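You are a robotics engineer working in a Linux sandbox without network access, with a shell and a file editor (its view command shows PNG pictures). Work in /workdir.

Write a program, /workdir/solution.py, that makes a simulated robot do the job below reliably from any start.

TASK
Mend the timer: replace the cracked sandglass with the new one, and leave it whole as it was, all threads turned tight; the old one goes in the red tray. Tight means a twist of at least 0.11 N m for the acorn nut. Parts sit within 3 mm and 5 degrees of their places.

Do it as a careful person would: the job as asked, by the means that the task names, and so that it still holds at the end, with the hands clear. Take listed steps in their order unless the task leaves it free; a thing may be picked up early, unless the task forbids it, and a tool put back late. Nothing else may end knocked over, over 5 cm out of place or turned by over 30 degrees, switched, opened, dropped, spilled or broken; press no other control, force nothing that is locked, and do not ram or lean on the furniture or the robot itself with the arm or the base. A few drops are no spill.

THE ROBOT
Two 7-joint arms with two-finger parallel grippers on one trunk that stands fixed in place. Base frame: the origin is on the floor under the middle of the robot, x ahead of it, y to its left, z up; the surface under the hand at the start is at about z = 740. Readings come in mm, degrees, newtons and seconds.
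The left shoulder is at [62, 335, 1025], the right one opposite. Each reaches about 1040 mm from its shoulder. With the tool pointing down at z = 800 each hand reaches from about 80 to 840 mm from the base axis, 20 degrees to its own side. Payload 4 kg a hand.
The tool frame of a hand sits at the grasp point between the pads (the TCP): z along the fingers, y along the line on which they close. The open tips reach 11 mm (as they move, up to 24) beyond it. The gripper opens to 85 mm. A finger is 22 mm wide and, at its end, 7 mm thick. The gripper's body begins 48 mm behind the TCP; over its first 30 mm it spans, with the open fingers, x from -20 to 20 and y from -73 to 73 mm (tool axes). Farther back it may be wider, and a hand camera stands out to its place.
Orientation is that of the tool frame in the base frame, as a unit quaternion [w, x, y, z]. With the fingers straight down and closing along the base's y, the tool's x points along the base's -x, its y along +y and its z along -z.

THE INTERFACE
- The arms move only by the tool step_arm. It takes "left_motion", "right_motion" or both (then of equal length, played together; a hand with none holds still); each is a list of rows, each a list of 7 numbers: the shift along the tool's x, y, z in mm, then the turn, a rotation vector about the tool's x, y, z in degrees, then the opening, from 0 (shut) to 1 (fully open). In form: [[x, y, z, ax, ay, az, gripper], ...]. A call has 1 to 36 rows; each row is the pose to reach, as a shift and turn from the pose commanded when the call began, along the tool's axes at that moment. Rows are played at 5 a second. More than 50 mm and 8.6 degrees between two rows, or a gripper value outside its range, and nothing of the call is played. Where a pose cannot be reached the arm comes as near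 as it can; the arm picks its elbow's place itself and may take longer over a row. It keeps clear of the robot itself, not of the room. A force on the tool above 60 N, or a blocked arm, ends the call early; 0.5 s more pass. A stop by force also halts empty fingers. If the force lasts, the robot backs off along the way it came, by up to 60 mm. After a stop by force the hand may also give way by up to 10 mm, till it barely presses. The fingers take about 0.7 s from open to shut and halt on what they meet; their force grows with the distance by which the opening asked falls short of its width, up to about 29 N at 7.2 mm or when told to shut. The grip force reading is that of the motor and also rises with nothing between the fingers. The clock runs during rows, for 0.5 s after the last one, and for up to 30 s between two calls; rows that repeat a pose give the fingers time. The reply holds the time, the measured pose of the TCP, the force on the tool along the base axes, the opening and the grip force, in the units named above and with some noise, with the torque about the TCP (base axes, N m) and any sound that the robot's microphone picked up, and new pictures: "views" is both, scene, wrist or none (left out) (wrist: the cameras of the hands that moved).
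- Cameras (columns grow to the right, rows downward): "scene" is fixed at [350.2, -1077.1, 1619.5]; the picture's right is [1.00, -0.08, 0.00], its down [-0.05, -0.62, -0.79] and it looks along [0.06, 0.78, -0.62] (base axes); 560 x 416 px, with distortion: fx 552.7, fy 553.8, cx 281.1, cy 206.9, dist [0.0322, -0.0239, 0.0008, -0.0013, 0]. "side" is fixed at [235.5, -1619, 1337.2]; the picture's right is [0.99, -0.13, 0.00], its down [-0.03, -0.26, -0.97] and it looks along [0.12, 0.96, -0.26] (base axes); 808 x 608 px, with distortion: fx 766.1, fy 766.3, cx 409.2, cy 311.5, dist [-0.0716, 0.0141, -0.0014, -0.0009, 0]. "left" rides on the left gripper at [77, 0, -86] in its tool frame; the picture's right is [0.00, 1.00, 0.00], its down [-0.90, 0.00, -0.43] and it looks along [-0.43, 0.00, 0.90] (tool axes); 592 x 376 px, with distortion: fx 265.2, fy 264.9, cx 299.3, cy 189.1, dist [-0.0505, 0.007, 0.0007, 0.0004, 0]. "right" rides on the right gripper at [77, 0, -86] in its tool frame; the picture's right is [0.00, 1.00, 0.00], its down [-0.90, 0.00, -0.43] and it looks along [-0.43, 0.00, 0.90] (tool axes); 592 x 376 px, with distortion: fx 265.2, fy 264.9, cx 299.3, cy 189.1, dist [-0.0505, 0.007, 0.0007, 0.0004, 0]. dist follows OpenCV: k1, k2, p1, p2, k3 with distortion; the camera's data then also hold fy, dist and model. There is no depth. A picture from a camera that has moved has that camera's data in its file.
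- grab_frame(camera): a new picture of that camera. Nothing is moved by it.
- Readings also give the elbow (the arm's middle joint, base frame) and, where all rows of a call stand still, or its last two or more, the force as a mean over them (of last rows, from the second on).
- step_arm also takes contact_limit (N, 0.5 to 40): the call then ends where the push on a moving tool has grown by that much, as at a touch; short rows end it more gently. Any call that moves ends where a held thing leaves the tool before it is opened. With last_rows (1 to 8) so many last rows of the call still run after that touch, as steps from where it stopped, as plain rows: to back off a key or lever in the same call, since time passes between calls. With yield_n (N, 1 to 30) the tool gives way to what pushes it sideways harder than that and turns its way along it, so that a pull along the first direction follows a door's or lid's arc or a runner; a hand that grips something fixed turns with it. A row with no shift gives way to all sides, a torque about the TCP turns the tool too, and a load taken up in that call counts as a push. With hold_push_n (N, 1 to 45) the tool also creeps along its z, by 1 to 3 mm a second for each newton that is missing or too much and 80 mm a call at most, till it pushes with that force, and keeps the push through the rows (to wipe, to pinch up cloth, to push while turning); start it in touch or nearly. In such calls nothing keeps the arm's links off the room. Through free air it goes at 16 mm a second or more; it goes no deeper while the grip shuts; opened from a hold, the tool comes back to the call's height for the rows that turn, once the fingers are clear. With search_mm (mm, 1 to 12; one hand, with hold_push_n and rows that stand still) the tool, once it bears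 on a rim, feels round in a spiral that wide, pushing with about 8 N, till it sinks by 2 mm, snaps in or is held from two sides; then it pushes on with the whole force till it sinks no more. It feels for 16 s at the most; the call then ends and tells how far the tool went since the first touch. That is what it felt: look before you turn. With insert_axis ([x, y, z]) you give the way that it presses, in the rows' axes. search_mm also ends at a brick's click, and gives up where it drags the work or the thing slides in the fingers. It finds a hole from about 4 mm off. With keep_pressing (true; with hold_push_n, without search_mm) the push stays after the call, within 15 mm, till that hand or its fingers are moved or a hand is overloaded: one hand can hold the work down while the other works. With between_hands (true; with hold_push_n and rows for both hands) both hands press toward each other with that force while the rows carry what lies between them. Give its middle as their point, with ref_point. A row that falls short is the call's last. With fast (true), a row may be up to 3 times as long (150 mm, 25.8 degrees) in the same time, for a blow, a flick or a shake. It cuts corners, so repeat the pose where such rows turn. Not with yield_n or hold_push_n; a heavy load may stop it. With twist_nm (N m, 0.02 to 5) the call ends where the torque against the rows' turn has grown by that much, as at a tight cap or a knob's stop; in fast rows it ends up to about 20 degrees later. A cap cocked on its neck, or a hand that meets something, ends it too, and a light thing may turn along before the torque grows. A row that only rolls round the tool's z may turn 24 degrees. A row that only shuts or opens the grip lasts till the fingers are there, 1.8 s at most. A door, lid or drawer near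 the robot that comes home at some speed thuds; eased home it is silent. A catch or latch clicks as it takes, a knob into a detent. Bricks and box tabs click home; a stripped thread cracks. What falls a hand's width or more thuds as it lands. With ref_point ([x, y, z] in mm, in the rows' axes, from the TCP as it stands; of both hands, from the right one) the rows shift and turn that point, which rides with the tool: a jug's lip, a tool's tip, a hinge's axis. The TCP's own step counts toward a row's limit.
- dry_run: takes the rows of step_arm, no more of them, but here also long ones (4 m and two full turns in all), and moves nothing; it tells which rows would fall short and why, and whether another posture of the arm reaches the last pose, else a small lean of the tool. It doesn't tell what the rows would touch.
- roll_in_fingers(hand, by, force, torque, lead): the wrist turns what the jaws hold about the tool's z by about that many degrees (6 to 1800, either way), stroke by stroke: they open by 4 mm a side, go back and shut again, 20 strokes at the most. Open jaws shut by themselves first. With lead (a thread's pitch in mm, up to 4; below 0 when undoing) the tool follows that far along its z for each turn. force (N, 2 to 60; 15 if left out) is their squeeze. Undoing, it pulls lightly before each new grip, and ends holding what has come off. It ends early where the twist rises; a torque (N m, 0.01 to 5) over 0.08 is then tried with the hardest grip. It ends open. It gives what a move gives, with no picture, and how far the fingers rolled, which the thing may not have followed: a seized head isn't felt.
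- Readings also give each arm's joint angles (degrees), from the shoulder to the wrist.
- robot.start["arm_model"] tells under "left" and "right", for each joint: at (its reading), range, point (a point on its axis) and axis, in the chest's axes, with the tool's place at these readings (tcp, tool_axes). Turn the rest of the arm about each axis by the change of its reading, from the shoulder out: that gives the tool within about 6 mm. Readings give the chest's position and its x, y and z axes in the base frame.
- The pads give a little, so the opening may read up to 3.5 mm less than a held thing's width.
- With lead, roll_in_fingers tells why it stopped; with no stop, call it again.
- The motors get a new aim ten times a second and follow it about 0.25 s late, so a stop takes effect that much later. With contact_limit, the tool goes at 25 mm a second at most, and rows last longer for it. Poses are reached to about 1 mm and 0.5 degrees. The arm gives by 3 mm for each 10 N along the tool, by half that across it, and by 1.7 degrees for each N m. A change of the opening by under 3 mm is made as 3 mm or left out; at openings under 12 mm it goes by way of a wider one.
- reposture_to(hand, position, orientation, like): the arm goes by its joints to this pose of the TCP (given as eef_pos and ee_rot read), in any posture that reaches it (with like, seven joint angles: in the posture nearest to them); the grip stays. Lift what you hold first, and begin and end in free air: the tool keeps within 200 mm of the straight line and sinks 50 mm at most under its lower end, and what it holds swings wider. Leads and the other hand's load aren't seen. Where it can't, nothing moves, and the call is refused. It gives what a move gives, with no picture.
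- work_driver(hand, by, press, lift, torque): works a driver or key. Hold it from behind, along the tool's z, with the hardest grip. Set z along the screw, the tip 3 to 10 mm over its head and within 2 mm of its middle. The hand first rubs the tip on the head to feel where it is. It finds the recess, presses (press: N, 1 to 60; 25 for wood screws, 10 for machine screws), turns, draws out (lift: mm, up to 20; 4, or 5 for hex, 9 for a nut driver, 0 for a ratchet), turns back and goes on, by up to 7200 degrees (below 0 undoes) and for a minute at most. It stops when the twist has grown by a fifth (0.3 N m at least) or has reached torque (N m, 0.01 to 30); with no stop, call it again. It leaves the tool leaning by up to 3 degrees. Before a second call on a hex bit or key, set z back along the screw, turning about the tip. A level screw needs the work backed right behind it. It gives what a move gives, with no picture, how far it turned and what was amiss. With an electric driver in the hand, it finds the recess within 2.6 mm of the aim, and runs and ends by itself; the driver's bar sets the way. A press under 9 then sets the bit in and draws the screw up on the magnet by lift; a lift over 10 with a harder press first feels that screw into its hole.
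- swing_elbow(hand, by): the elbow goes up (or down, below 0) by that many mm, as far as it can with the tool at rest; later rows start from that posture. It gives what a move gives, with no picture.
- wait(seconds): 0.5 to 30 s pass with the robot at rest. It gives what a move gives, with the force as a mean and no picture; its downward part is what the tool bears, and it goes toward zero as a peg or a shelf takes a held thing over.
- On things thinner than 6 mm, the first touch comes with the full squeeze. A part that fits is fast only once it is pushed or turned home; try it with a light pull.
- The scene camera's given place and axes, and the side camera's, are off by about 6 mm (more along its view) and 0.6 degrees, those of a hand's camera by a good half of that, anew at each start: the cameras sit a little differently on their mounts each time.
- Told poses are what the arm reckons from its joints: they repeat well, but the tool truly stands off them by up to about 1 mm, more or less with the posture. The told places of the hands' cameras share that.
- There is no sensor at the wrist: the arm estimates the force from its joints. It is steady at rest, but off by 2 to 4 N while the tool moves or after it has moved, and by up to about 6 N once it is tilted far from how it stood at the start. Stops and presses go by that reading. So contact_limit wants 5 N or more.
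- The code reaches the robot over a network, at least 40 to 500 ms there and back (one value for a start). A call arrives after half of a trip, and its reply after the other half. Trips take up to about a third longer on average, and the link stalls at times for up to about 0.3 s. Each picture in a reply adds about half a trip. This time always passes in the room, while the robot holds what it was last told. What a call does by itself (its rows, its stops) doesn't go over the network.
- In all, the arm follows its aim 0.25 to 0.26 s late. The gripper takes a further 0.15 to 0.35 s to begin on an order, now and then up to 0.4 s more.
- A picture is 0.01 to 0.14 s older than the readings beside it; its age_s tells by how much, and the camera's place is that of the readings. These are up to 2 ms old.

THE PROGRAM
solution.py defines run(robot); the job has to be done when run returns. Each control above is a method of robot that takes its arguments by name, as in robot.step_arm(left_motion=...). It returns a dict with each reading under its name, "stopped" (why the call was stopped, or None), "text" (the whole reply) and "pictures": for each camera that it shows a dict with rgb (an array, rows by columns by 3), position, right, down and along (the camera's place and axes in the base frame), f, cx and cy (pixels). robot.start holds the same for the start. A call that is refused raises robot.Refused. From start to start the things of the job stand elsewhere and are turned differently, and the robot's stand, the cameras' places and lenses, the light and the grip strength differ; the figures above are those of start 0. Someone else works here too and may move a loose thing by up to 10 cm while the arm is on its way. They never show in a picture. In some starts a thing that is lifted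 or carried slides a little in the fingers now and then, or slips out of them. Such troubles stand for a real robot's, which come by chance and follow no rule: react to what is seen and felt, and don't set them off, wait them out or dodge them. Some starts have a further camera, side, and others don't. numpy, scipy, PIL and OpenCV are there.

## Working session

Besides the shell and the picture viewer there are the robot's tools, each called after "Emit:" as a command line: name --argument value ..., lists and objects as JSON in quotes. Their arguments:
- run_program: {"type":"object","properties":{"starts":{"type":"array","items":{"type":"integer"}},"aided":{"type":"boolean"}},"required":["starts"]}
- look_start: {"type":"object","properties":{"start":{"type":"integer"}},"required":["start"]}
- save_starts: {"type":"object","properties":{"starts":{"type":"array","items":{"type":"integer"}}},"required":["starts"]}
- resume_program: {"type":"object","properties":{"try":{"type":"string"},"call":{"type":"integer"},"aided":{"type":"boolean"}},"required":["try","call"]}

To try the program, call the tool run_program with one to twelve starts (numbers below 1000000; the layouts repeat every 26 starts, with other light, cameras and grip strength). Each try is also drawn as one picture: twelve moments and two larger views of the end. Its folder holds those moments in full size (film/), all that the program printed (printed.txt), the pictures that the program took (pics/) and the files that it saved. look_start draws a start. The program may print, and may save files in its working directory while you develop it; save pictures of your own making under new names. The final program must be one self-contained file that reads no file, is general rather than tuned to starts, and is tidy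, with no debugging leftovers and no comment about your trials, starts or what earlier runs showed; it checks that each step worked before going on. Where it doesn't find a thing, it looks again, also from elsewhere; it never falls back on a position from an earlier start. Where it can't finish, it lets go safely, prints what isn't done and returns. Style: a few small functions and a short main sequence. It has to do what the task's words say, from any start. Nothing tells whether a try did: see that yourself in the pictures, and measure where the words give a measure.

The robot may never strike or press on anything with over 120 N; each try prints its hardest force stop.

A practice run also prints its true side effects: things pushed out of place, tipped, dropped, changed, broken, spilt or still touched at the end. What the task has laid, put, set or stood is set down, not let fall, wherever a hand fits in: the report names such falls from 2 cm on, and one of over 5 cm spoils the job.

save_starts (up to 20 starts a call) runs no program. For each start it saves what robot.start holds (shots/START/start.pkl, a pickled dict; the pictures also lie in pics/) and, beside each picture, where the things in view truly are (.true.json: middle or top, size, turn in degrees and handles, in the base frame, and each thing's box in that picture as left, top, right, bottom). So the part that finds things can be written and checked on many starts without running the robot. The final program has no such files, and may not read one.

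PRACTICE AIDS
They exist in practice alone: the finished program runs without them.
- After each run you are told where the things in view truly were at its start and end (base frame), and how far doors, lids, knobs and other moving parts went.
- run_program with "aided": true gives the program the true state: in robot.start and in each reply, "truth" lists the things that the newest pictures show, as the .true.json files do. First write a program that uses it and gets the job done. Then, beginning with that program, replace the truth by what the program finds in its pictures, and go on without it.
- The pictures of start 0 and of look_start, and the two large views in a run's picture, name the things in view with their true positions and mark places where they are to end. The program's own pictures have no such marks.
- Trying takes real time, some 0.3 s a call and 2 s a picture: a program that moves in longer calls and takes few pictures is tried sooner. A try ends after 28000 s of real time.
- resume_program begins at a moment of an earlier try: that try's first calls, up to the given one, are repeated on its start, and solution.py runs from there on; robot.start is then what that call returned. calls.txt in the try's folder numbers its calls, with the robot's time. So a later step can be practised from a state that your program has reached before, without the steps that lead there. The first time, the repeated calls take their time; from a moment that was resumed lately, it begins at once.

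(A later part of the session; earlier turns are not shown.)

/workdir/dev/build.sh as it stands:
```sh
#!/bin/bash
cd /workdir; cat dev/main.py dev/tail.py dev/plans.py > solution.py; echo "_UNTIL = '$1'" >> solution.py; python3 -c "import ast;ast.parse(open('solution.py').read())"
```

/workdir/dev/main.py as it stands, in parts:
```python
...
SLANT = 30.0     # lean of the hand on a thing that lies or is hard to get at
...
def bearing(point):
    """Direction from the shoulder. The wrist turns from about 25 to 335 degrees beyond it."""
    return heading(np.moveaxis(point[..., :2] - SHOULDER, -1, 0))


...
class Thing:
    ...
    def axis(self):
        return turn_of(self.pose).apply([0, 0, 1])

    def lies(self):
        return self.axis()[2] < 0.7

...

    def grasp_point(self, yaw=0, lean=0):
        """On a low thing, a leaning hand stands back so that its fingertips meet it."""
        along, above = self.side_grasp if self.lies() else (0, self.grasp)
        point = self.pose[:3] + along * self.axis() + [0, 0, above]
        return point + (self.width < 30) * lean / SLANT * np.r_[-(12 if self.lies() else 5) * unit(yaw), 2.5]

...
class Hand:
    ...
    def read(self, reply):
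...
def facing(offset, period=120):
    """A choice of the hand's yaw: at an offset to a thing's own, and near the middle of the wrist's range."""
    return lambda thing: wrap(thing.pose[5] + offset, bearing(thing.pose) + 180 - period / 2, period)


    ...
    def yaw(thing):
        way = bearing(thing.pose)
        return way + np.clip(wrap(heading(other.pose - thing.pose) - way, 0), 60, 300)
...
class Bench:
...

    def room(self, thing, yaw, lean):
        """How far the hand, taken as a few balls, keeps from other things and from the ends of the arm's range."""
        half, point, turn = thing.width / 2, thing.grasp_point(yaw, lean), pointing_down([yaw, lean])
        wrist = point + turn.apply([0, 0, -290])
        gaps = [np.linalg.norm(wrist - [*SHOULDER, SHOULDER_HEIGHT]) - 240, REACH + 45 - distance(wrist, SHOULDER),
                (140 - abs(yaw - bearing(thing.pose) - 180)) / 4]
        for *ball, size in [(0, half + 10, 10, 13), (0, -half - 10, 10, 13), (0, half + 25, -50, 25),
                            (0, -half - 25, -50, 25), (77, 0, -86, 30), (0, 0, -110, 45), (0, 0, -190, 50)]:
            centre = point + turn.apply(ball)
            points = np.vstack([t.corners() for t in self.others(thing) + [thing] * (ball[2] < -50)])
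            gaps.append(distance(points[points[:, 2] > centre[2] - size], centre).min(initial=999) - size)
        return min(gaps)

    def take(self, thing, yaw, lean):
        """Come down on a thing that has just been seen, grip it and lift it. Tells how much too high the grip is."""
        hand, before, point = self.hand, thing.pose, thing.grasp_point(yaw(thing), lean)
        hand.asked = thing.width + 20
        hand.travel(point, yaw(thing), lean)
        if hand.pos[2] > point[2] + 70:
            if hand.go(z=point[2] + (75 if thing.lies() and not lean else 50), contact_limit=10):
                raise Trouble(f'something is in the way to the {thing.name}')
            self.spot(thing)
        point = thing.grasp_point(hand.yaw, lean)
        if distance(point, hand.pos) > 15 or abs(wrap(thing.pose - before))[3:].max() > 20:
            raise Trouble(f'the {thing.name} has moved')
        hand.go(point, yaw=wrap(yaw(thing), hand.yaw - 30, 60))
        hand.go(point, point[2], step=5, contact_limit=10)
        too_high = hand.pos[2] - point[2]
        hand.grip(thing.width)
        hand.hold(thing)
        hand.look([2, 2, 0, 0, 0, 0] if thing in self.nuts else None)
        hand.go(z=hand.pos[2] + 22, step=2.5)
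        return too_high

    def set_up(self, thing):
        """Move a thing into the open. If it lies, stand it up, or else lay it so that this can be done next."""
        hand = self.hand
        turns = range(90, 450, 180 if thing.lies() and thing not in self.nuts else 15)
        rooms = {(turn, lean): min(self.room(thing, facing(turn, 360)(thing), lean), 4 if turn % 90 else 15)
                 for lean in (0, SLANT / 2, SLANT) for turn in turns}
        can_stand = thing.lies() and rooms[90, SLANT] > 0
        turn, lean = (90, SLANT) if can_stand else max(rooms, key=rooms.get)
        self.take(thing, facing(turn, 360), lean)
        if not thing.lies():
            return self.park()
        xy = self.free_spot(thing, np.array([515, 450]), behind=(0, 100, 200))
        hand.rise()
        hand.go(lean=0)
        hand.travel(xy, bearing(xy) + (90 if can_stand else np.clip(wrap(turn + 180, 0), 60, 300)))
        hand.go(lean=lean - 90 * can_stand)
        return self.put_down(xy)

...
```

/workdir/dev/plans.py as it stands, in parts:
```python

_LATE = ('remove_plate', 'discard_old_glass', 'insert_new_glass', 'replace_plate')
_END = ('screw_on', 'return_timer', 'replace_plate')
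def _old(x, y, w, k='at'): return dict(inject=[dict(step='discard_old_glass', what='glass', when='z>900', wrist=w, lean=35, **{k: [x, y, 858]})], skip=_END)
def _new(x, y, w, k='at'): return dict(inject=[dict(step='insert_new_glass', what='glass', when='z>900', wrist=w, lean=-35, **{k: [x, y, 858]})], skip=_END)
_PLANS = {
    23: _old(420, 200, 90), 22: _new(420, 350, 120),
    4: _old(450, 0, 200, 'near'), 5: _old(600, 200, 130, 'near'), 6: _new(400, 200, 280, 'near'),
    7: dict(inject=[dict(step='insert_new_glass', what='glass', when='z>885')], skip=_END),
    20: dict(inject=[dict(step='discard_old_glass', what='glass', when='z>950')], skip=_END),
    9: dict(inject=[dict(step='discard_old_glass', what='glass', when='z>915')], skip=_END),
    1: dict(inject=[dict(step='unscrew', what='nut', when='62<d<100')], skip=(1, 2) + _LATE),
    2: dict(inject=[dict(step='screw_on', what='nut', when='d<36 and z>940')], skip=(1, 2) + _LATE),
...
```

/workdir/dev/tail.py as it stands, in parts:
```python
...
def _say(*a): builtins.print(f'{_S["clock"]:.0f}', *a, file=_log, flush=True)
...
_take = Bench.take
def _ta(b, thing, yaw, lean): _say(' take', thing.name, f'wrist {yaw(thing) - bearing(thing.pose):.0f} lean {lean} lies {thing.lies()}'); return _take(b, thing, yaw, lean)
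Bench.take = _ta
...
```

Emit:
run_program --starts '[22,23,4,5,6,7,20,9,1,2,3,8]' --aided true

```text
start 22: the program ran to its end; ended at 722 s after 350 calls; force stops 0; side effects: none; picture: runs/025_start22/film.png
truly, at the start (base frame, mm): sand timer frame middle [386.0, 2.0, 823.0], turned -101.0 degrees; new sandglass middle [426.0, 220.0, 813.0], turned 70.0 degrees; timer top plate middle [386.0, 2.0, 904.0], turned -101.0 degrees; acorn nut middle [435.0, -7.0, 909.0], turned -101.0 degrees; acorn nut middle [370.0, 50.0, 909.0], turned -101.0 degrees; acorn nut middle [353.0, -35.0, 909.0], turned -101.0 degrees; cracked sandglass middle [386.0, 2.0, 823.0], turned -101.0 degrees; red tray top [486.0, -220.0, 744.0], turned -90.0 degrees; glass board middle [487.0, 260.0, 744.0], turned -101.0 degrees; red tray middle [486.0, -220.0, 755.0], turned -90.0 degrees
truly, at the end (base frame, mm): sand timer frame middle [385.0, -3.0, 823.0], turned -99.0 degrees; new sandglass middle [385.0, -4.0, 823.0], turned -171.0 degrees; timer top plate middle [620.0, 384.0, 760.0], turned -85.0 degrees; acorn nut middle [608.0, 184.0, 751.0], turned -69.0 degrees; acorn nut middle [580.0, 108.0, 751.0], turned -66.0 degrees; acorn nut middle [585.0, 39.0, 751.0], turned -84.0 degrees; cracked sandglass middle [486.0, -220.0, 809.0], turned -82.0 degrees; red tray top [486.0, -220.0, 744.0], turned -90.0 degrees; glass board middle [487.0, 260.0, 744.0], turned -101.0 degrees; sand timer leaflet middle [802.0, -13.0, 873.0], turned -96.0 degrees
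insert_new_glass: injected slip
The timer is mended.

start 23: the program ran to its end; ended at 675 s after 317 calls; force stops 0; side effects: none; picture: runs/025_start23/film.png
truly, at the start (base frame, mm): sand timer frame middle [607.0, 118.0, 823.0], turned -67.0 degrees; new sandglass middle [485.0, 312.0, 813.0], turned -23.0 degrees; timer top plate middle [607.0, 118.0, 904.0], turned -67.0 degrees; acorn nut middle [653.0, 138.0, 909.0], turned -67.0 degrees; acorn nut middle [567.0, 148.0, 909.0], turned -67.0 degrees; acorn nut middle [601.0, 68.0, 909.0], turned -67.0 degrees; cracked sandglass middle [607.0, 118.0, 823.0], turned -67.0 degrees; red tray top [476.0, -211.0, 744.0], turned -61.0 degrees
truly, at the end (base frame, mm): sand timer frame middle [602.0, 113.0, 823.0], turned -64.0 degrees; new sandglass middle [601.0, 114.0, 823.0], turned -87.0 degrees; timer top plate middle [440.0, 16.0, 760.0], turned -130.0 degrees; acorn nut middle [513.0, -61.0, 751.0], turned -91.0 degrees; acorn nut middle [621.0, 441.0, 751.0], turned -36.0 degrees; acorn nut middle [550.0, 480.0, 751.0], turned -27.0 degrees; cracked sandglass middle [477.0, -210.0, 809.0], turned 24.0 degrees; red tray top [476.0, -211.0, 744.0], turned -61.0 degrees; glass board middle [525.0, 316.0, 744.0], turned -95.0 degrees
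discard_old_glass: injected slip
The timer is mended.

start 4: the program ran to its end; ended at 905 s after 407 calls; force stops 0; side effects: none; picture: runs/025_start4/film.png
truly, at the start (base frame, mm): sand timer frame middle [599.0, 76.0, 823.0], turned -100.0 degrees; new sandglass middle [329.0, 328.0, 765.0], turned -99.0 degrees; timer top plate middle [599.0, 76.0, 904.0], turned -100.0 degrees; acorn nut middle [649.0, 67.0, 909.0], turned -100.0 degrees; acorn nut middle [583.0, 123.0, 909.0], turned -100.0 degrees; acorn nut middle [567.0, 38.0, 909.0], turned -100.0 degrees; cracked sandglass middle [599.0, 76.0, 823.0], turned -100.0 degrees; red tray top [437.0, -210.0, 744.0], turned -107.0 degrees; glass board middle [487.0, 255.0, 744.0], turned -88.0 degrees; red tray middle [437.0, -210.0, 755.0], turned -107.0 degrees
truly, at the end (base frame, mm): sand timer frame middle [597.0, 71.0, 823.0], turned -96.0 degrees; new sandglass middle [516.0, 448.0, 805.0], turned 50.0 degrees; timer top plate middle [380.0, 81.0, 760.0], turned -129.0 degrees; acorn nut middle [453.0, -15.0, 751.0], turned -114.0 degrees; acorn nut middle [621.0, 296.0, 751.0], turned -83.0 degrees; acorn nut middle [484.0, -85.0, 751.0], turned -114.0 degrees; cracked sandglass middle [409.0, -66.0, 765.0], turned 87.0 degrees; red tray top [459.0, -186.0, 744.0], turned -96.0 degrees; glass board middle [487.0, 255.0, 744.0], turned -88.0 degrees
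discard_old_glass: injected slip
discard_old_glass: the fingers did not close on the part
discard_old_glass: the fingers did not close on the part
discard_old_glass: the fingers did not close on the part
discard_old_glass: the fingers did not close on the part
discard_old_glass: the fingers did not close on the part
discard_old_glass: the fingers did not close on the part
discard_old_glass: the fingers did not close on the part
discard_old_glass: the fingers did not close on the part
discard_old_glass: the fingers did not close on the part
Not done: discard old glass, insert new glass, replace plate, screw on, return timer

start 5: the program ran to its end; ended at 1054 s after 443 calls; force stops 0; side effects: none; picture: runs/025_start5/film.png
truly, at the start (base frame, mm): sand timer frame middle [377.0, 20.0, 823.0], turned -143.0 degrees; new sandglass middle [328.0, 310.0, 765.0], turned 84.0 degrees; timer top plate middle [377.0, 20.0, 904.0], turned -143.0 degrees; acorn nut middle [407.0, -20.0, 909.0], turned -143.0 degrees; acorn nut middle [396.0, 66.0, 909.0], turned -143.0 degrees; acorn nut middle [327.0, 14.0, 909.0], turned -143.0 degrees; cracked sandglass middle [377.0, 20.0, 823.0], turned -143.0 degrees; red tray top [469.0, -237.0, 744.0], turned -90.0 degrees; red tray middle [469.0, -237.0, 755.0], turned -90.0 degrees; glass board middle [482.0, 259.0, 744.0], turned -94.0 degrees
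truly, at the end (base frame, mm): sand timer frame middle [368.0, 21.0, 823.0], turned -140.0 degrees; new sandglass middle [368.0, 21.0, 823.0], turned -132.0 degrees; timer top plate middle [463.0, 623.0, 760.0], turned -57.0 degrees; acorn nut middle [568.0, 12.0, 751.0], turned -128.0 degrees; acorn nut middle [588.0, 76.0, 751.0], turned 63.0 degrees; acorn nut middle [548.0, 136.0, 751.0], turned -112.0 degrees; cracked sandglass middle [469.0, -236.0, 809.0], turned -17.0 degrees; red tray top [469.0, -237.0, 744.0], turned -90.0 degrees; glass board middle [482.0, 259.0, 744.0], turned -94.0 degrees; sand timer leaflet middle [810.0, 8.0, 873.0], turned -87.0 degrees
unscrew: the acorn nut slipped out of the fingers
discard_old_glass: injected slip
The timer is mended.

start 6: the program ran to its end; ended at 933 s after 388 calls; force stops 0; side effects: none; picture: runs/025_start6/film.png
truly, at the start (base frame, mm): sand timer frame middle [510.0, -5.0, 823.0], turned -70.0 degrees; new sandglass middle [375.0, 209.0, 765.0], turned -90.0 degrees; timer top plate middle [510.0, -6.0, 904.0], turned -70.0 degrees; acorn nut middle [557.0, 12.0, 909.0], turned -70.0 degrees; acorn nut middle [472.0, 27.0, 909.0], turned -70.0 degrees; acorn nut middle [502.0, -55.0, 909.0], turned -70.0 degrees; cracked sandglass middle [510.0, -5.0, 823.0], turned -70.0 degrees; red tray top [533.0, -250.0, 744.0], turned -80.0 degrees; red tray middle [533.0, -250.0, 755.0], turned -80.0 degrees; glass board middle [529.0, 195.0, 744.0], turned -83.0 degrees
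truly, at the end (base frame, mm): sand timer frame middle [509.0, -7.0, 823.0], turned -69.0 degrees; new sandglass middle [510.0, -7.0, 823.0], turned 2.0 degrees; timer top plate middle [412.0, 560.0, 760.0], turned -57.0 degrees; acorn nut middle [420.0, 160.0, 751.0], turned -63.0 degrees; acorn nut middle [620.0, 303.0, 751.0], turned -45.0 degrees; acorn nut middle [511.0, 290.0, 751.0], turned -34.0 degrees; cracked sandglass middle [530.0, -246.0, 809.0], turned -81.0 degrees; red tray top [533.0, -250.0, 744.0], turned -80.0 degrees; glass board middle [529.0, 195.0, 744.0], turned -83.0 degrees
insert_new_glass: injected slip
The timer is mended.

start 7: the program ran to its end; ended at 623 s after 295 calls; force stops 0; side effects: none; picture: runs/025_start7/film.png
truly, at the start (base frame, mm): sand timer frame middle [517.0, 45.0, 823.0], turned -116.0 degrees; new sandglass middle [667.0, 301.0, 813.0], turned -147.0 degrees; timer top plate middle [516.0, 45.0, 904.0], turned -116.0 degrees; acorn nut middle [562.0, 23.0, 909.0], turned -116.0 degrees; acorn nut middle [513.0, 94.0, 909.0], turned -116.0 degrees; acorn nut middle [475.0, 17.0, 909.0], turned -116.0 degrees; cracked sandglass middle [517.0, 45.0, 823.0], turned -116.0 degrees; red tray top [607.0, -206.0, 744.0], turned -110.0 degrees; red tray middle [607.0, -206.0, 755.0], turned -110.0 degrees
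truly, at the end (base frame, mm): sand timer frame middle [513.0, 41.0, 823.0], turned -112.0 degrees; new sandglass middle [513.0, 41.0, 823.0], turned 97.0 degrees; timer top plate middle [592.0, 604.0, 760.0], turned -63.0 degrees; acorn nut middle [488.0, 300.0, 751.0], turned -107.0 degrees; acorn nut middle [620.0, 472.0, 751.0], turned -101.0 degrees; acorn nut middle [534.0, 231.0, 751.0], turned -115.0 degrees; cracked sandglass middle [621.0, -212.0, 809.0], turned -74.0 degrees; red tray top [607.0, -206.0, 744.0], turned -110.0 degrees
insert_new_glass: injected slip
The timer is mended.

start 20: the program ran to its end; ended at 707 s after 340 calls; force stops 0; side effects: none; picture: runs/025_start20/film.png
truly, at the start (base frame, mm): sand timer frame middle [453.0, 103.0, 823.0], turned -120.0 degrees; new sandglass middle [422.0, 347.0, 813.0], turned -165.0 degrees; timer top plate middle [453.0, 103.0, 904.0], turned -120.0 degrees; acorn nut middle [497.0, 77.0, 909.0], turned -120.0 degrees; acorn nut middle [453.0, 153.0, 909.0], turned -120.0 degrees; acorn nut middle [410.0, 78.0, 909.0], turned -120.0 degrees; cracked sandglass middle [453.0, 103.0, 823.0], turned -120.0 degrees; red tray top [472.0, -142.0, 744.0], turned -72.0 degrees; red tray middle [472.0, -142.0, 755.0], turned -72.0 degrees; glass board middle [484.0, 348.0, 744.0], turned -91.0 degrees
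truly, at the end (base frame, mm): sand timer frame middle [439.0, 95.0, 823.0], turned -125.0 degrees; new sandglass middle [422.0, 347.0, 813.0], turned -165.0 degrees; timer top plate middle [620.0, 512.0, 760.0], turned -71.0 degrees; acorn nut middle [557.0, 248.0, 751.0], turned -98.0 degrees; acorn nut middle [607.0, 260.0, 751.0], turned -108.0 degrees; acorn nut middle [619.0, 196.0, 751.0], turned -99.0 degrees; cracked sandglass middle [448.0, 11.0, 774.0], turned 168.0 degrees; red tray top [476.0, -148.0, 744.0], turned -73.0 degrees; red tray middle [476.0, -148.0, 755.0], turned -73.0 degrees; glass board middle [484.0, 348.0, 744.0], turned -91.0 degrees; sand timer leaflet middle [812.0, 53.0, 873.0], turned -87.0 degrees
discard_old_glass: injected slip
discard_old_glass: something is in the way to the old sandglass
discard_old_glass: something is in the way to the old sandglass
discard_old_glass: stopped in row 1 (left hand): the held thing left the tool; the commanded pose is now the measured one
discard_old_glass: something is in the way to the old sandglass
discard_old_glass: something is in the way to the old sandglass
discard_old_glass: something is in the way to the old sandglass
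discard_old_glass: something is in the way to the old sandglass
discard_old_glass: something is in the way to the old sandglass
discard_old_glass: something is in the way to the old sandglass
Not done: discard old glass, insert new glass, replace plate, screw on, return timer

start 9: the program ran to its end; ended at 694 s after 344 calls; force stops 0; side effects: none; picture: runs/025_start9/film.png
truly, at the start (base frame, mm): sand timer frame middle [452.0, -37.0, 823.0], turned -159.0 degrees; new sandglass middle [616.0, 195.0, 813.0], turned -19.0 degrees; timer top plate middle [451.0, -37.0, 904.0], turned -159.0 degrees; acorn nut middle [470.0, -84.0, 909.0], turned -159.0 degrees; acorn nut middle [483.0, 2.0, 909.0], turned -159.0 degrees; acorn nut middle [402.0, -29.0, 909.0], turned -159.0 degrees; cracked sandglass middle [452.0, -37.0, 823.0], turned -159.0 degrees; red tray top [538.0, -280.0, 744.0], turned -88.0 degrees; red tray middle [538.0, -280.0, 755.0], turned -88.0 degrees
truly, at the end (base frame, mm): sand timer frame middle [448.0, -55.0, 823.0], turned -150.0 degrees; new sandglass middle [448.0, -55.0, 823.0], turned -40.0 degrees; timer top plate middle [461.0, 364.0, 760.0], turned -91.0 degrees; acorn nut middle [618.0, 444.0, 751.0], turned -103.0 degrees; acorn nut middle [586.0, 372.0, 751.0], turned -121.0 degrees; acorn nut middle [450.0, 167.0, 751.0], turned -132.0 degrees; cracked sandglass middle [538.0, -281.0, 809.0], turned 136.0 degrees; red tray top [538.0, -280.0, 744.0], turned -88.0 degrees; glass board middle [566.0, 198.0, 744.0], turned -90.0 degrees
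discard_old_glass: injected slip
The timer is mended.

start 1: the program ran to its end; ended at 537 s after 250 calls; force stops 0; side effects: none; picture: runs/025_start1/film.png
truly, at the start (base frame, mm): sand timer frame middle [536.0, 79.0, 823.0], turned -121.0 degrees; new sandglass middle [529.0, 286.0, 813.0], turned -68.0 degrees; timer top plate middle [535.0, 79.0, 904.0], turned -121.0 degrees; acorn nut middle [579.0, 53.0, 909.0], turned -121.0 degrees; acorn nut middle [536.0, 129.0, 909.0], turned -121.0 degrees; acorn nut middle [492.0, 54.0, 909.0], turned -121.0 degrees; cracked sandglass middle [536.0, 79.0, 823.0], turned -121.0 degrees; red tray top [573.0, -187.0, 744.0], turned -67.0 degrees; red tray middle [573.0, -187.0, 755.0], turned -67.0 degrees
truly, at the end (base frame, mm): sand timer frame middle [535.0, 86.0, 823.0], turned -124.0 degrees; new sandglass middle [529.0, 286.0, 813.0], turned -68.0 degrees; timer top plate middle [535.0, 86.0, 904.0], turned -124.0 degrees; acorn nut middle [577.0, 58.0, 909.0], turned -124.0 degrees; acorn nut middle [538.0, 136.0, 909.0], turned -170.0 degrees; acorn nut middle [491.0, 64.0, 909.0], turned -124.0 degrees; cracked sandglass middle [536.0, 86.0, 823.0], turned -125.0 degrees; red tray top [573.0, -187.0, 744.0], turned -67.0 degrees; glass board middle [555.0, 280.0, 744.0], turned -102.0 degrees
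unscrew: injected slip
unscrew: the acorn nut has moved
The timer is mended.

start 2: the program ran to its end; ended at 412 s after 196 calls; force stops 0; side effects: none; picture: runs/025_start2/film.png
truly, at the start (base frame, mm): sand timer frame middle [545.0, 87.0, 823.0], turned -110.0 degrees; new sandglass middle [477.0, 292.0, 813.0], turned -132.0 degrees; timer top plate middle [545.0, 87.0, 904.0], turned -110.0 degrees; acorn nut middle [592.0, 70.0, 909.0], turned -110.0 degrees; acorn nut middle [536.0, 136.0, 909.0], turned -110.0 degrees; acorn nut middle [507.0, 55.0, 909.0], turned -110.0 degrees; cracked sandglass middle [545.0, 87.0, 823.0], turned -110.0 degrees; red tray top [486.0, -148.0, 744.0], turned -71.0 degrees; red tray middle [486.0, -148.0, 755.0], turned -71.0 degrees; glass board middle [544.0, 300.0, 744.0], turned -116.0 degrees
truly, at the end (base frame, mm): sand timer frame middle [545.0, 92.0, 823.0], turned -110.0 degrees; new sandglass middle [477.0, 292.0, 813.0], turned -132.0 degrees; timer top plate middle [545.0, 92.0, 904.0], turned -110.0 degrees; acorn nut middle [592.0, 75.0, 909.0], turned -110.0 degrees; acorn nut middle [536.0, 141.0, 909.0], turned 133.0 degrees; acorn nut middle [507.0, 60.0, 909.0], turned -110.0 degrees; cracked sandglass middle [545.0, 92.0, 823.0], turned -111.0 degrees; red tray top [486.0, -148.0, 744.0], turned -71.0 degrees; glass board middle [544.0, 300.0, 744.0], turned -116.0 degrees; red tray middle [486.0, -148.0, 755.0], turned -71.0 degrees
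screw_on: injected slip
The timer is mended.

start 3: the program ran to its end; ended at 461 s after 192 calls; force stops 1, the hardest at 77 N; side effects: none; picture: runs/025_start3/film.png
truly, at the start (base frame, mm): sand timer frame middle [545.0, 46.0, 823.0], turned -142.0 degrees; new sandglass middle [419.0, 290.0, 813.0], turned 127.0 degrees; timer top plate middle [545.0, 46.0, 904.0], turned -142.0 degrees; acorn nut middle [576.0, 7.0, 909.0], turned -142.0 degrees; acorn nut middle [563.0, 93.0, 909.0], turned -142.0 degrees; acorn nut middle [496.0, 39.0, 909.0], turned -142.0 degrees; cracked sandglass middle [545.0, 46.0, 823.0], turned -142.0 degrees; red tray top [448.0, -200.0, 744.0], turned -80.0 degrees; glass board middle [485.0, 319.0, 744.0], turned -107.0 degrees; red tray middle [448.0, -200.0, 755.0], turned -80.0 degrees
truly, at the end (base frame, mm): sand timer frame middle [551.0, 56.0, 823.0], turned -146.0 degrees; new sandglass middle [419.0, 290.0, 813.0], turned 126.0 degrees; timer top plate middle [551.0, 56.0, 904.0], turned -146.0 degrees; acorn nut middle [579.0, 15.0, 909.0], turned -146.0 degrees; acorn nut middle [573.0, 101.0, 909.0], turned 163.0 degrees; acorn nut middle [501.0, 53.0, 909.0], turned -146.0 degrees; cracked sandglass middle [551.0, 56.0, 823.0], turned -146.0 degrees; red tray top [448.0, -200.0, 744.0], turned -80.0 degrees; glass board middle [485.0, 319.0, 744.0], turned -107.0 degrees; sand timer leaflet middle [795.0, 198.0, 873.0], turned -95.0 degrees
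screw_on: stopped in row 7 (left hand): the force on the tool passed its limit at 77 N (the readings are from after the stop); the commanded pose is now the measured one
The timer is mended.

start 8: the program ran to its end; ended at 465 s after 191 calls; force stops 0; side effects: none; picture: runs/025_start8/film.png
truly, at the start (base frame, mm): sand timer frame middle [603.0, 142.0, 823.0], turned -110.0 degrees; new sandglass middle [463.0, 398.0, 813.0], turned -96.0 degrees; timer top plate middle [602.0, 143.0, 904.0], turned -110.0 degrees; acorn nut middle [650.0, 125.0, 909.0], turned -110.0 degrees; acorn nut middle [594.0, 192.0, 909.0], turned -110.0 degrees; acorn nut middle [564.0, 110.0, 909.0], turned -110.0 degrees; cracked sandglass middle [603.0, 142.0, 823.0], turned -110.0 degrees; red tray top [519.0, -70.0, 744.0], turned -105.0 degrees; red tray middle [519.0, -70.0, 755.0], turned -105.0 degrees
truly, at the end (base frame, mm): sand timer frame middle [602.0, 147.0, 823.0], turned -108.0 degrees; new sandglass middle [463.0, 398.0, 813.0], turned -96.0 degrees; timer top plate middle [601.0, 147.0, 904.0], turned -108.0 degrees; acorn nut middle [649.0, 132.0, 909.0], turned -108.0 degrees; acorn nut middle [591.0, 196.0, 909.0], turned -172.0 degrees; acorn nut middle [565.0, 114.0, 909.0], turned -108.0 degrees; cracked sandglass middle [602.0, 147.0, 823.0], turned -108.0 degrees; red tray top [523.0, -71.0, 744.0], turned -104.0 degrees; red tray middle [523.0, -71.0, 755.0], turned -104.0 degrees
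screw_on: injected slip
The timer is mended.
```

```bash
cd /workdir && cp dev/main.py solution.py; for s in 4 20; do echo "--- $s"; grep -A17 INJECT runs/025_start$s/log.txt | cut -c1-200; done; echo "--- 3"; grep -A5 INJECT runs/025_start3/log.txt | cut -c1-250;  for s in 22 23 4 5 6 7 9 1 2 8; do echo "--- $s"; grep -E "SHORT|landed|take .*True" runs/025_start$s/log.txt | cut -c1-200; done
```

```text
--- 4
596 INJECT {'step': 'discard_old_glass', 'what': 'glass', 'when': 'z>900', 'wrist': 200, 'lean': 35, 'near': [450, 0, 858]} [598.1  70.4 915.3]
609    landed [('cracked sandglass', [403.0, -78.0, 765.0], 90)]
609 !! discard_old_glass: injected slip
619  find old sandglass 1 0 >0.55 2.3s True [365.4 -70.3 765.7  90.    0.   80.3] m 0.62 err [0.8 1.2 0.7] tilt 90
619  #57 spot old sandglass [365.4 -70.3 765.7  80.3] m 0.08 err [0.8 1.2 0.7] tilt 90 hand [336.9 -15.3 964.8] 203 0 j3 -5.2
623  #58 spot old sandglass [364.6 -70.4 765.7  77.6] m 0.63 err [-0.3 -0.8  0.7] tilt 90 hand [442.5 -83.9 964.5] 218 -0 j3 0.2
623  take old sandglass wrist 220 lean 0 lies True
631  #59 spot old sandglass [364.6 -70.5 765.5  77.8] m 0.59 err [-0.3 -0.7  0.5] tilt 90 hand [439.7 -87.1 843.7] 216 -0 j3 -0.5
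636    stop [440.5, -88.6, 775.5] [-0.5, 0.7, -0.3] stopped in row 16 (left hand): the force on the tool changed by as much as was asked; the commanded pose now l 
641 !! discard_old_glass: the fingers did not close on the part
652  #60 spot old sandglass [364.9 -69.1 765.5  77. ] m 0.58 err [-0.1 -0.8  0.5] tilt 90 hand [441.3 -87.2 964.3] 216 0 j3 1.2
652  take old sandglass wrist 220 lean 15.0 lies True
661  find old sandglass 1 0 >0.64 2.8s False
661  #61 spot old sandglass [365.  -68.9 765.6  77.2] m 0.54 err [ 0.  -0.5  0.6] tilt 90 hand [440.7 -85.6 818.4] 215 15 j3 -1.8
673 !! discard_old_glass: the fingers did not close on the part
684  #62 spot old sandglass [364.6 -69.4 765.6  78.3] m 0.56 err [-0.2 -0.3  0.6] tilt 90 hand [440.8 -85.9 964.6] 215 -0 j3 0.0
684  take old sandglass wrist 221 lean 0 lies True
692  #63 spot old sandglass [364.7 -69.5 765.4  78.4] m 0.55 err [-0.  -0.3  0.4] tilt 90 hand [440.2 -84.8 843.9] 216 0 j3 -0.1
--- 20
475 INJECT {'step': 'discard_old_glass', 'what': 'glass', 'when': 'z>950'} [443.3  95.2 957.6]
480    landed [('cracked sandglass', [452.0, 22.0, 776.0], 104)]
480 !! discard_old_glass: injected slip
487    zfit -0.02 m 0.08
487    zfit 0.75 m 0.10
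487    zfit 1.31 m 0.16
489  find old sandglass 1 0 >0.55 2.2s False
489  #49 MISSING old sandglass m 0.12 err [-7.6 73.6 28.5] tilt 104
501  find old sandglass 3 0 >0.30 5.0s True [733.2 -20.8 765.5  90.    0.  171.3] m 0.38 err [287.1  -4.3 -10.5] tilt 104
510  find old sandglass 1 0 >0.55 2.8s False
510  #53 MISSING old sandglass m 0.17 err [287.1  -4.3 -10.5] tilt 104
525  find old sandglass 3 0 >0.30 5.8s True [443.4 -17.2 765.6  90.    0.  171.7] m 0.49 err [ -2.9  -0.6 -10.4] tilt 104
534  find old sandglass 1 0 >0.60 2.8s False
534  #57 spot old sandglass [444.7 -17.1 765.6 171. ] m 0.50 err [ -1.2  -0.6 -10.4] tilt 104 hand [454.2  60.4 963.9] 176 0 j3 5.4
534  take old sandglass wrist 123 lean 15.0 lies True
544    stop [457.2, 59.7, 879.8] [0.2, 0.9, 2.3] stopped in row 4 (left hand): the force on the tool changed by as much as was asked; the commanded pose now li 
544 !! discard_old_glass: something is in the way to the old sandglass
553  find old sandglass 1 0 >0.55 2.7s True [440.1 -25.8 765.8  90.    0.  171.7] m 0.65 err [  0.7  -0.3 -10.2] tilt 103
--- 3
228 INJECT {'step': 'screw_on', 'what': 'nut', 'when': 'z>900', 'at': [505, 330, 785], 'lean': -35} [612.9 259.7 905.8]
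240    stop [505.3, 329.8, 805.6] [0.2, 2.2, -0.4] stopped in row 7 (left hand): the force on the tool passed its limit at 77 N (the readings are from after the  
240 !! screw_on: stopped in row 7 (left hand): the force on the tool passed its limit at 77 N (the readings are from after the stop); the commanded pose is now the measured one
255    zfit 0.87 m 0.86
255  #23 held acorn nut [-0.2 -0.2 13.9] [1115.9    0.7    0.2] m 0.86 err [ 0.7 -0.6  1.4] tilt 1
259    zfit -0.61 m 0.95
--- 22
551    landed [('new sandglass', [340.0, 320.0, 765.0], 90)]
584  take new sandglass wrist 132 lean 0 lies True
628  take new sandglass wrist 276 lean 30.0 lies True
--- 23
523    landed [('cracked sandglass', [317.0, 221.0, 765.0], 90)]
539  take old sandglass wrist 79 lean 30.0 lies True
--- 4
48  take new sandglass wrist 173 lean 15.0 lies True
89  take new sandglass wrist 275 lean 30.0 lies True
609    landed [('cracked sandglass', [403.0, -78.0, 765.0], 90)]
623  take old sandglass wrist 220 lean 0 lies True
652  take old sandglass wrist 220 lean 15.0 lies True
684  take old sandglass wrist 221 lean 0 lies True
713  take old sandglass wrist 42 lean 15.0 lies True
751  take old sandglass wrist 223 lean 15.0 lies True
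782  take old sandglass wrist 223 lean 15.0 lies True
814  take old sandglass wrist 225 lean 15.0 lies True
847  take old sandglass wrist 226 lean 30.0 lies True
877  take old sandglass wrist 227 lean 30.0 lies True
--- 5
58  take new sandglass wrist 179 lean 15.0 lies True
107  take new sandglass wrist 275 lean 30.0 lies True
316  take acorn nut wrist 252 lean 15.0 lies True
368  take acorn nut wrist 91 lean 30.0 lies True
828    landed [('cracked sandglass', [651.0, 189.0, 765.0], 90)]
846  take old sandglass wrist 132 lean 0 lies True
899  take old sandglass wrist 274 lean 30.0 lies True
--- 6
59  take new sandglass wrist 199 lean 0 lies True
107  take new sandglass wrist 275 lean 30.0 lies True
748    landed [('new sandglass', [527.0, 351.0, 765.0], 90)]
771  take new sandglass wrist 101 lean 30.0 lies True
826  take new sandglass wrist 274 lean 30.0 lies True
--- 7
568    landed [('new sandglass', [666.0, 304.0, 813.0], 0)]
--- 9
500    landed [('cracked sandglass', [389.0, 20.0, 774.0], 103)]
517  take old sandglass wrist 344 lean 15.0 lies True
565  take old sandglass wrist 278 lean 30.0 lies True
--- 1
167    landed [('acorn nut', [578.0, 55.0, 909.0], 0), ('acorn nut', [463.0, -55.0, 751.0], 90), ('acorn nut', [492.0, 54.0, 909.0], 0)]
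185  take acorn nut wrist 79 lean 30.0 lies True
254  take acorn nut wrist 109 lean 30.0 lies True
298  take acorn nut wrist 271 lean 30.0 lies True
--- 2
202    landed [('acorn nut', [591.0, 72.0, 909.0], 0), ('acorn nut', [553.0, 117.0, 908.0], 90), ('acorn nut', [506.0, 56.0, 909.0], 0)]
220  take acorn nut wrist 271 lean 30.0 lies True
--- 8
241    landed [('acorn nut', [650.0, 129.0, 909.0], 0), ('acorn nut', [523.0, -107.0, 755.0], 0), ('acorn nut', [565.0, 112.0, 909.0], 0)]
```

```bash
cd /workdir && python3 - <<'E'
s=open('dev/main.py').read()
def rep(a,b):
    global s
    assert s.count(a)==1,(a,s.count(a)); s=s.replace(a,b)
rep('''    def grasp_point(self, yaw=0, lean=0):
        """On a low thing, a leaning hand stands back so that its fingertips meet it."""
        along, above = self.side_grasp if self.lies() else (0, self.grasp)
        point = self.pose[:3] + along * self.axis() + [0, 0, above]
''','''    def grasp_point(self, yaw=0, lean=0, by_top=True):
        """On a low thing, a leaning hand stands back so that its fingertips meet it."""
        along, above = self.side_grasp if self.lies() else (0, self.grasp)
        point = self.pose[:3] + by_top * along * self.axis() + [0, 0, above]
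''')
rep("    def room(self, thing, yaw, lean):","    def room(self, thing, yaw, lean, by_top=True):")
rep("thing.width / 2, thing.grasp_point(yaw, lean), pointing_down","thing.width / 2, thing.grasp_point(yaw, lean, by_top), pointing_down")
rep("    def take(self, thing, yaw, lean):","    def take(self, thing, yaw, lean, by_top=True):")
rep("thing.grasp_point(yaw(thing), lean)\n","thing.grasp_point(yaw(thing), lean, by_top)\n")
rep("point = thing.grasp_point(hand.yaw, lean)\n","point = thing.grasp_point(hand.yaw, lean, by_top)\n")
rep('''        rooms = {(turn, lean): min(self.room(thing, facing(turn, 360)(thing), lean), 4 if turn % 90 else 15)
                 for lean in (0, SLANT / 2, SLANT) for turn in turns}
        can_stand = thing.lies() and rooms[90, SLANT] > 0
        turn, lean = (90, SLANT) if can_stand else max(rooms, key=rooms.get)
        self.take(thing, facing(turn, 360), lean)
''','''        grips = [(lean, by_top) for by_top in (True, False) for lean in (0, SLANT / 2, SLANT)]
        rooms = {(turn, *grip): min(self.room(thing, facing(turn, 360)(thing), *grip), 4 if turn % 90 else 15)
                 for grip in grips for turn in turns}
        can_stand = thing.lies() and rooms[90, SLANT, True] > 0
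        turn, lean, by_top = (90, SLANT, True) if can_stand else max(rooms, key=rooms.get)
        self.take(thing, facing(turn, 360), lean, by_top)
''')
open('dev/main.py','w').write(s)
s=open('dev/tail.py').read()
rep("def _ta(b, thing, yaw, lean): _say(' take', thing.name, f'wrist {yaw(thing) - bearing(thing.pose):.0f} lean {lean} lies {thing.lies()}'); return _take(b, thing, yaw, lean)","def _ta(b, thing, yaw, lean, *a): _say(' take', thing.name, f'wrist {yaw(thing) - bearing(thing.pose):.0f} lean {lean} lies {thing.lies()} top {a} room {b.room(thing, yaw(thing), lean, *a):.0f}'); return _take(b, thing, yaw, lean, *a)")
open('dev/tail.py','w').write(s)
open('dev/plans.py','w').write('''
_LATE = ('remove_plate', 'discard_old_glass', 'insert_new_glass', 'replace_plate')
_END = ('screw_on', 'return_timer', 'replace_plate')
def _old(x, y, w, k='at'): return dict(inject=[dict(step='discard_old_glass', what='glass', when='z>900', wrist=w, lean=35, **{k: [x, y, 858]})], skip=_END)
def _drop(step, when): return dict(inject=[dict(step=step, what='glass', when=when)], skip=_END)
_PLANS = {
    4: _old(450, 0, 200, 'near'),
    20: _drop('discard_old_glass', 'z>950'), 10: _drop('discard_old_glass', 'z>1000'), 11: _drop('discard_old_glass', 'z>930'), 12: _drop('discard_old_glass', 'd>100'), 13: _drop('discard_old_glass', 'd>200'),
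    0: _drop('insert_new_glass', 'z>930'), 15: _drop('insert_new_glass', 'd<140'), 1: _drop('insert_new_glass', 'd<10 and z<960'),
}
''')
E
awk 'length>120' dev/main.py; bash dev/build.sh
```

```text
(no output)
```

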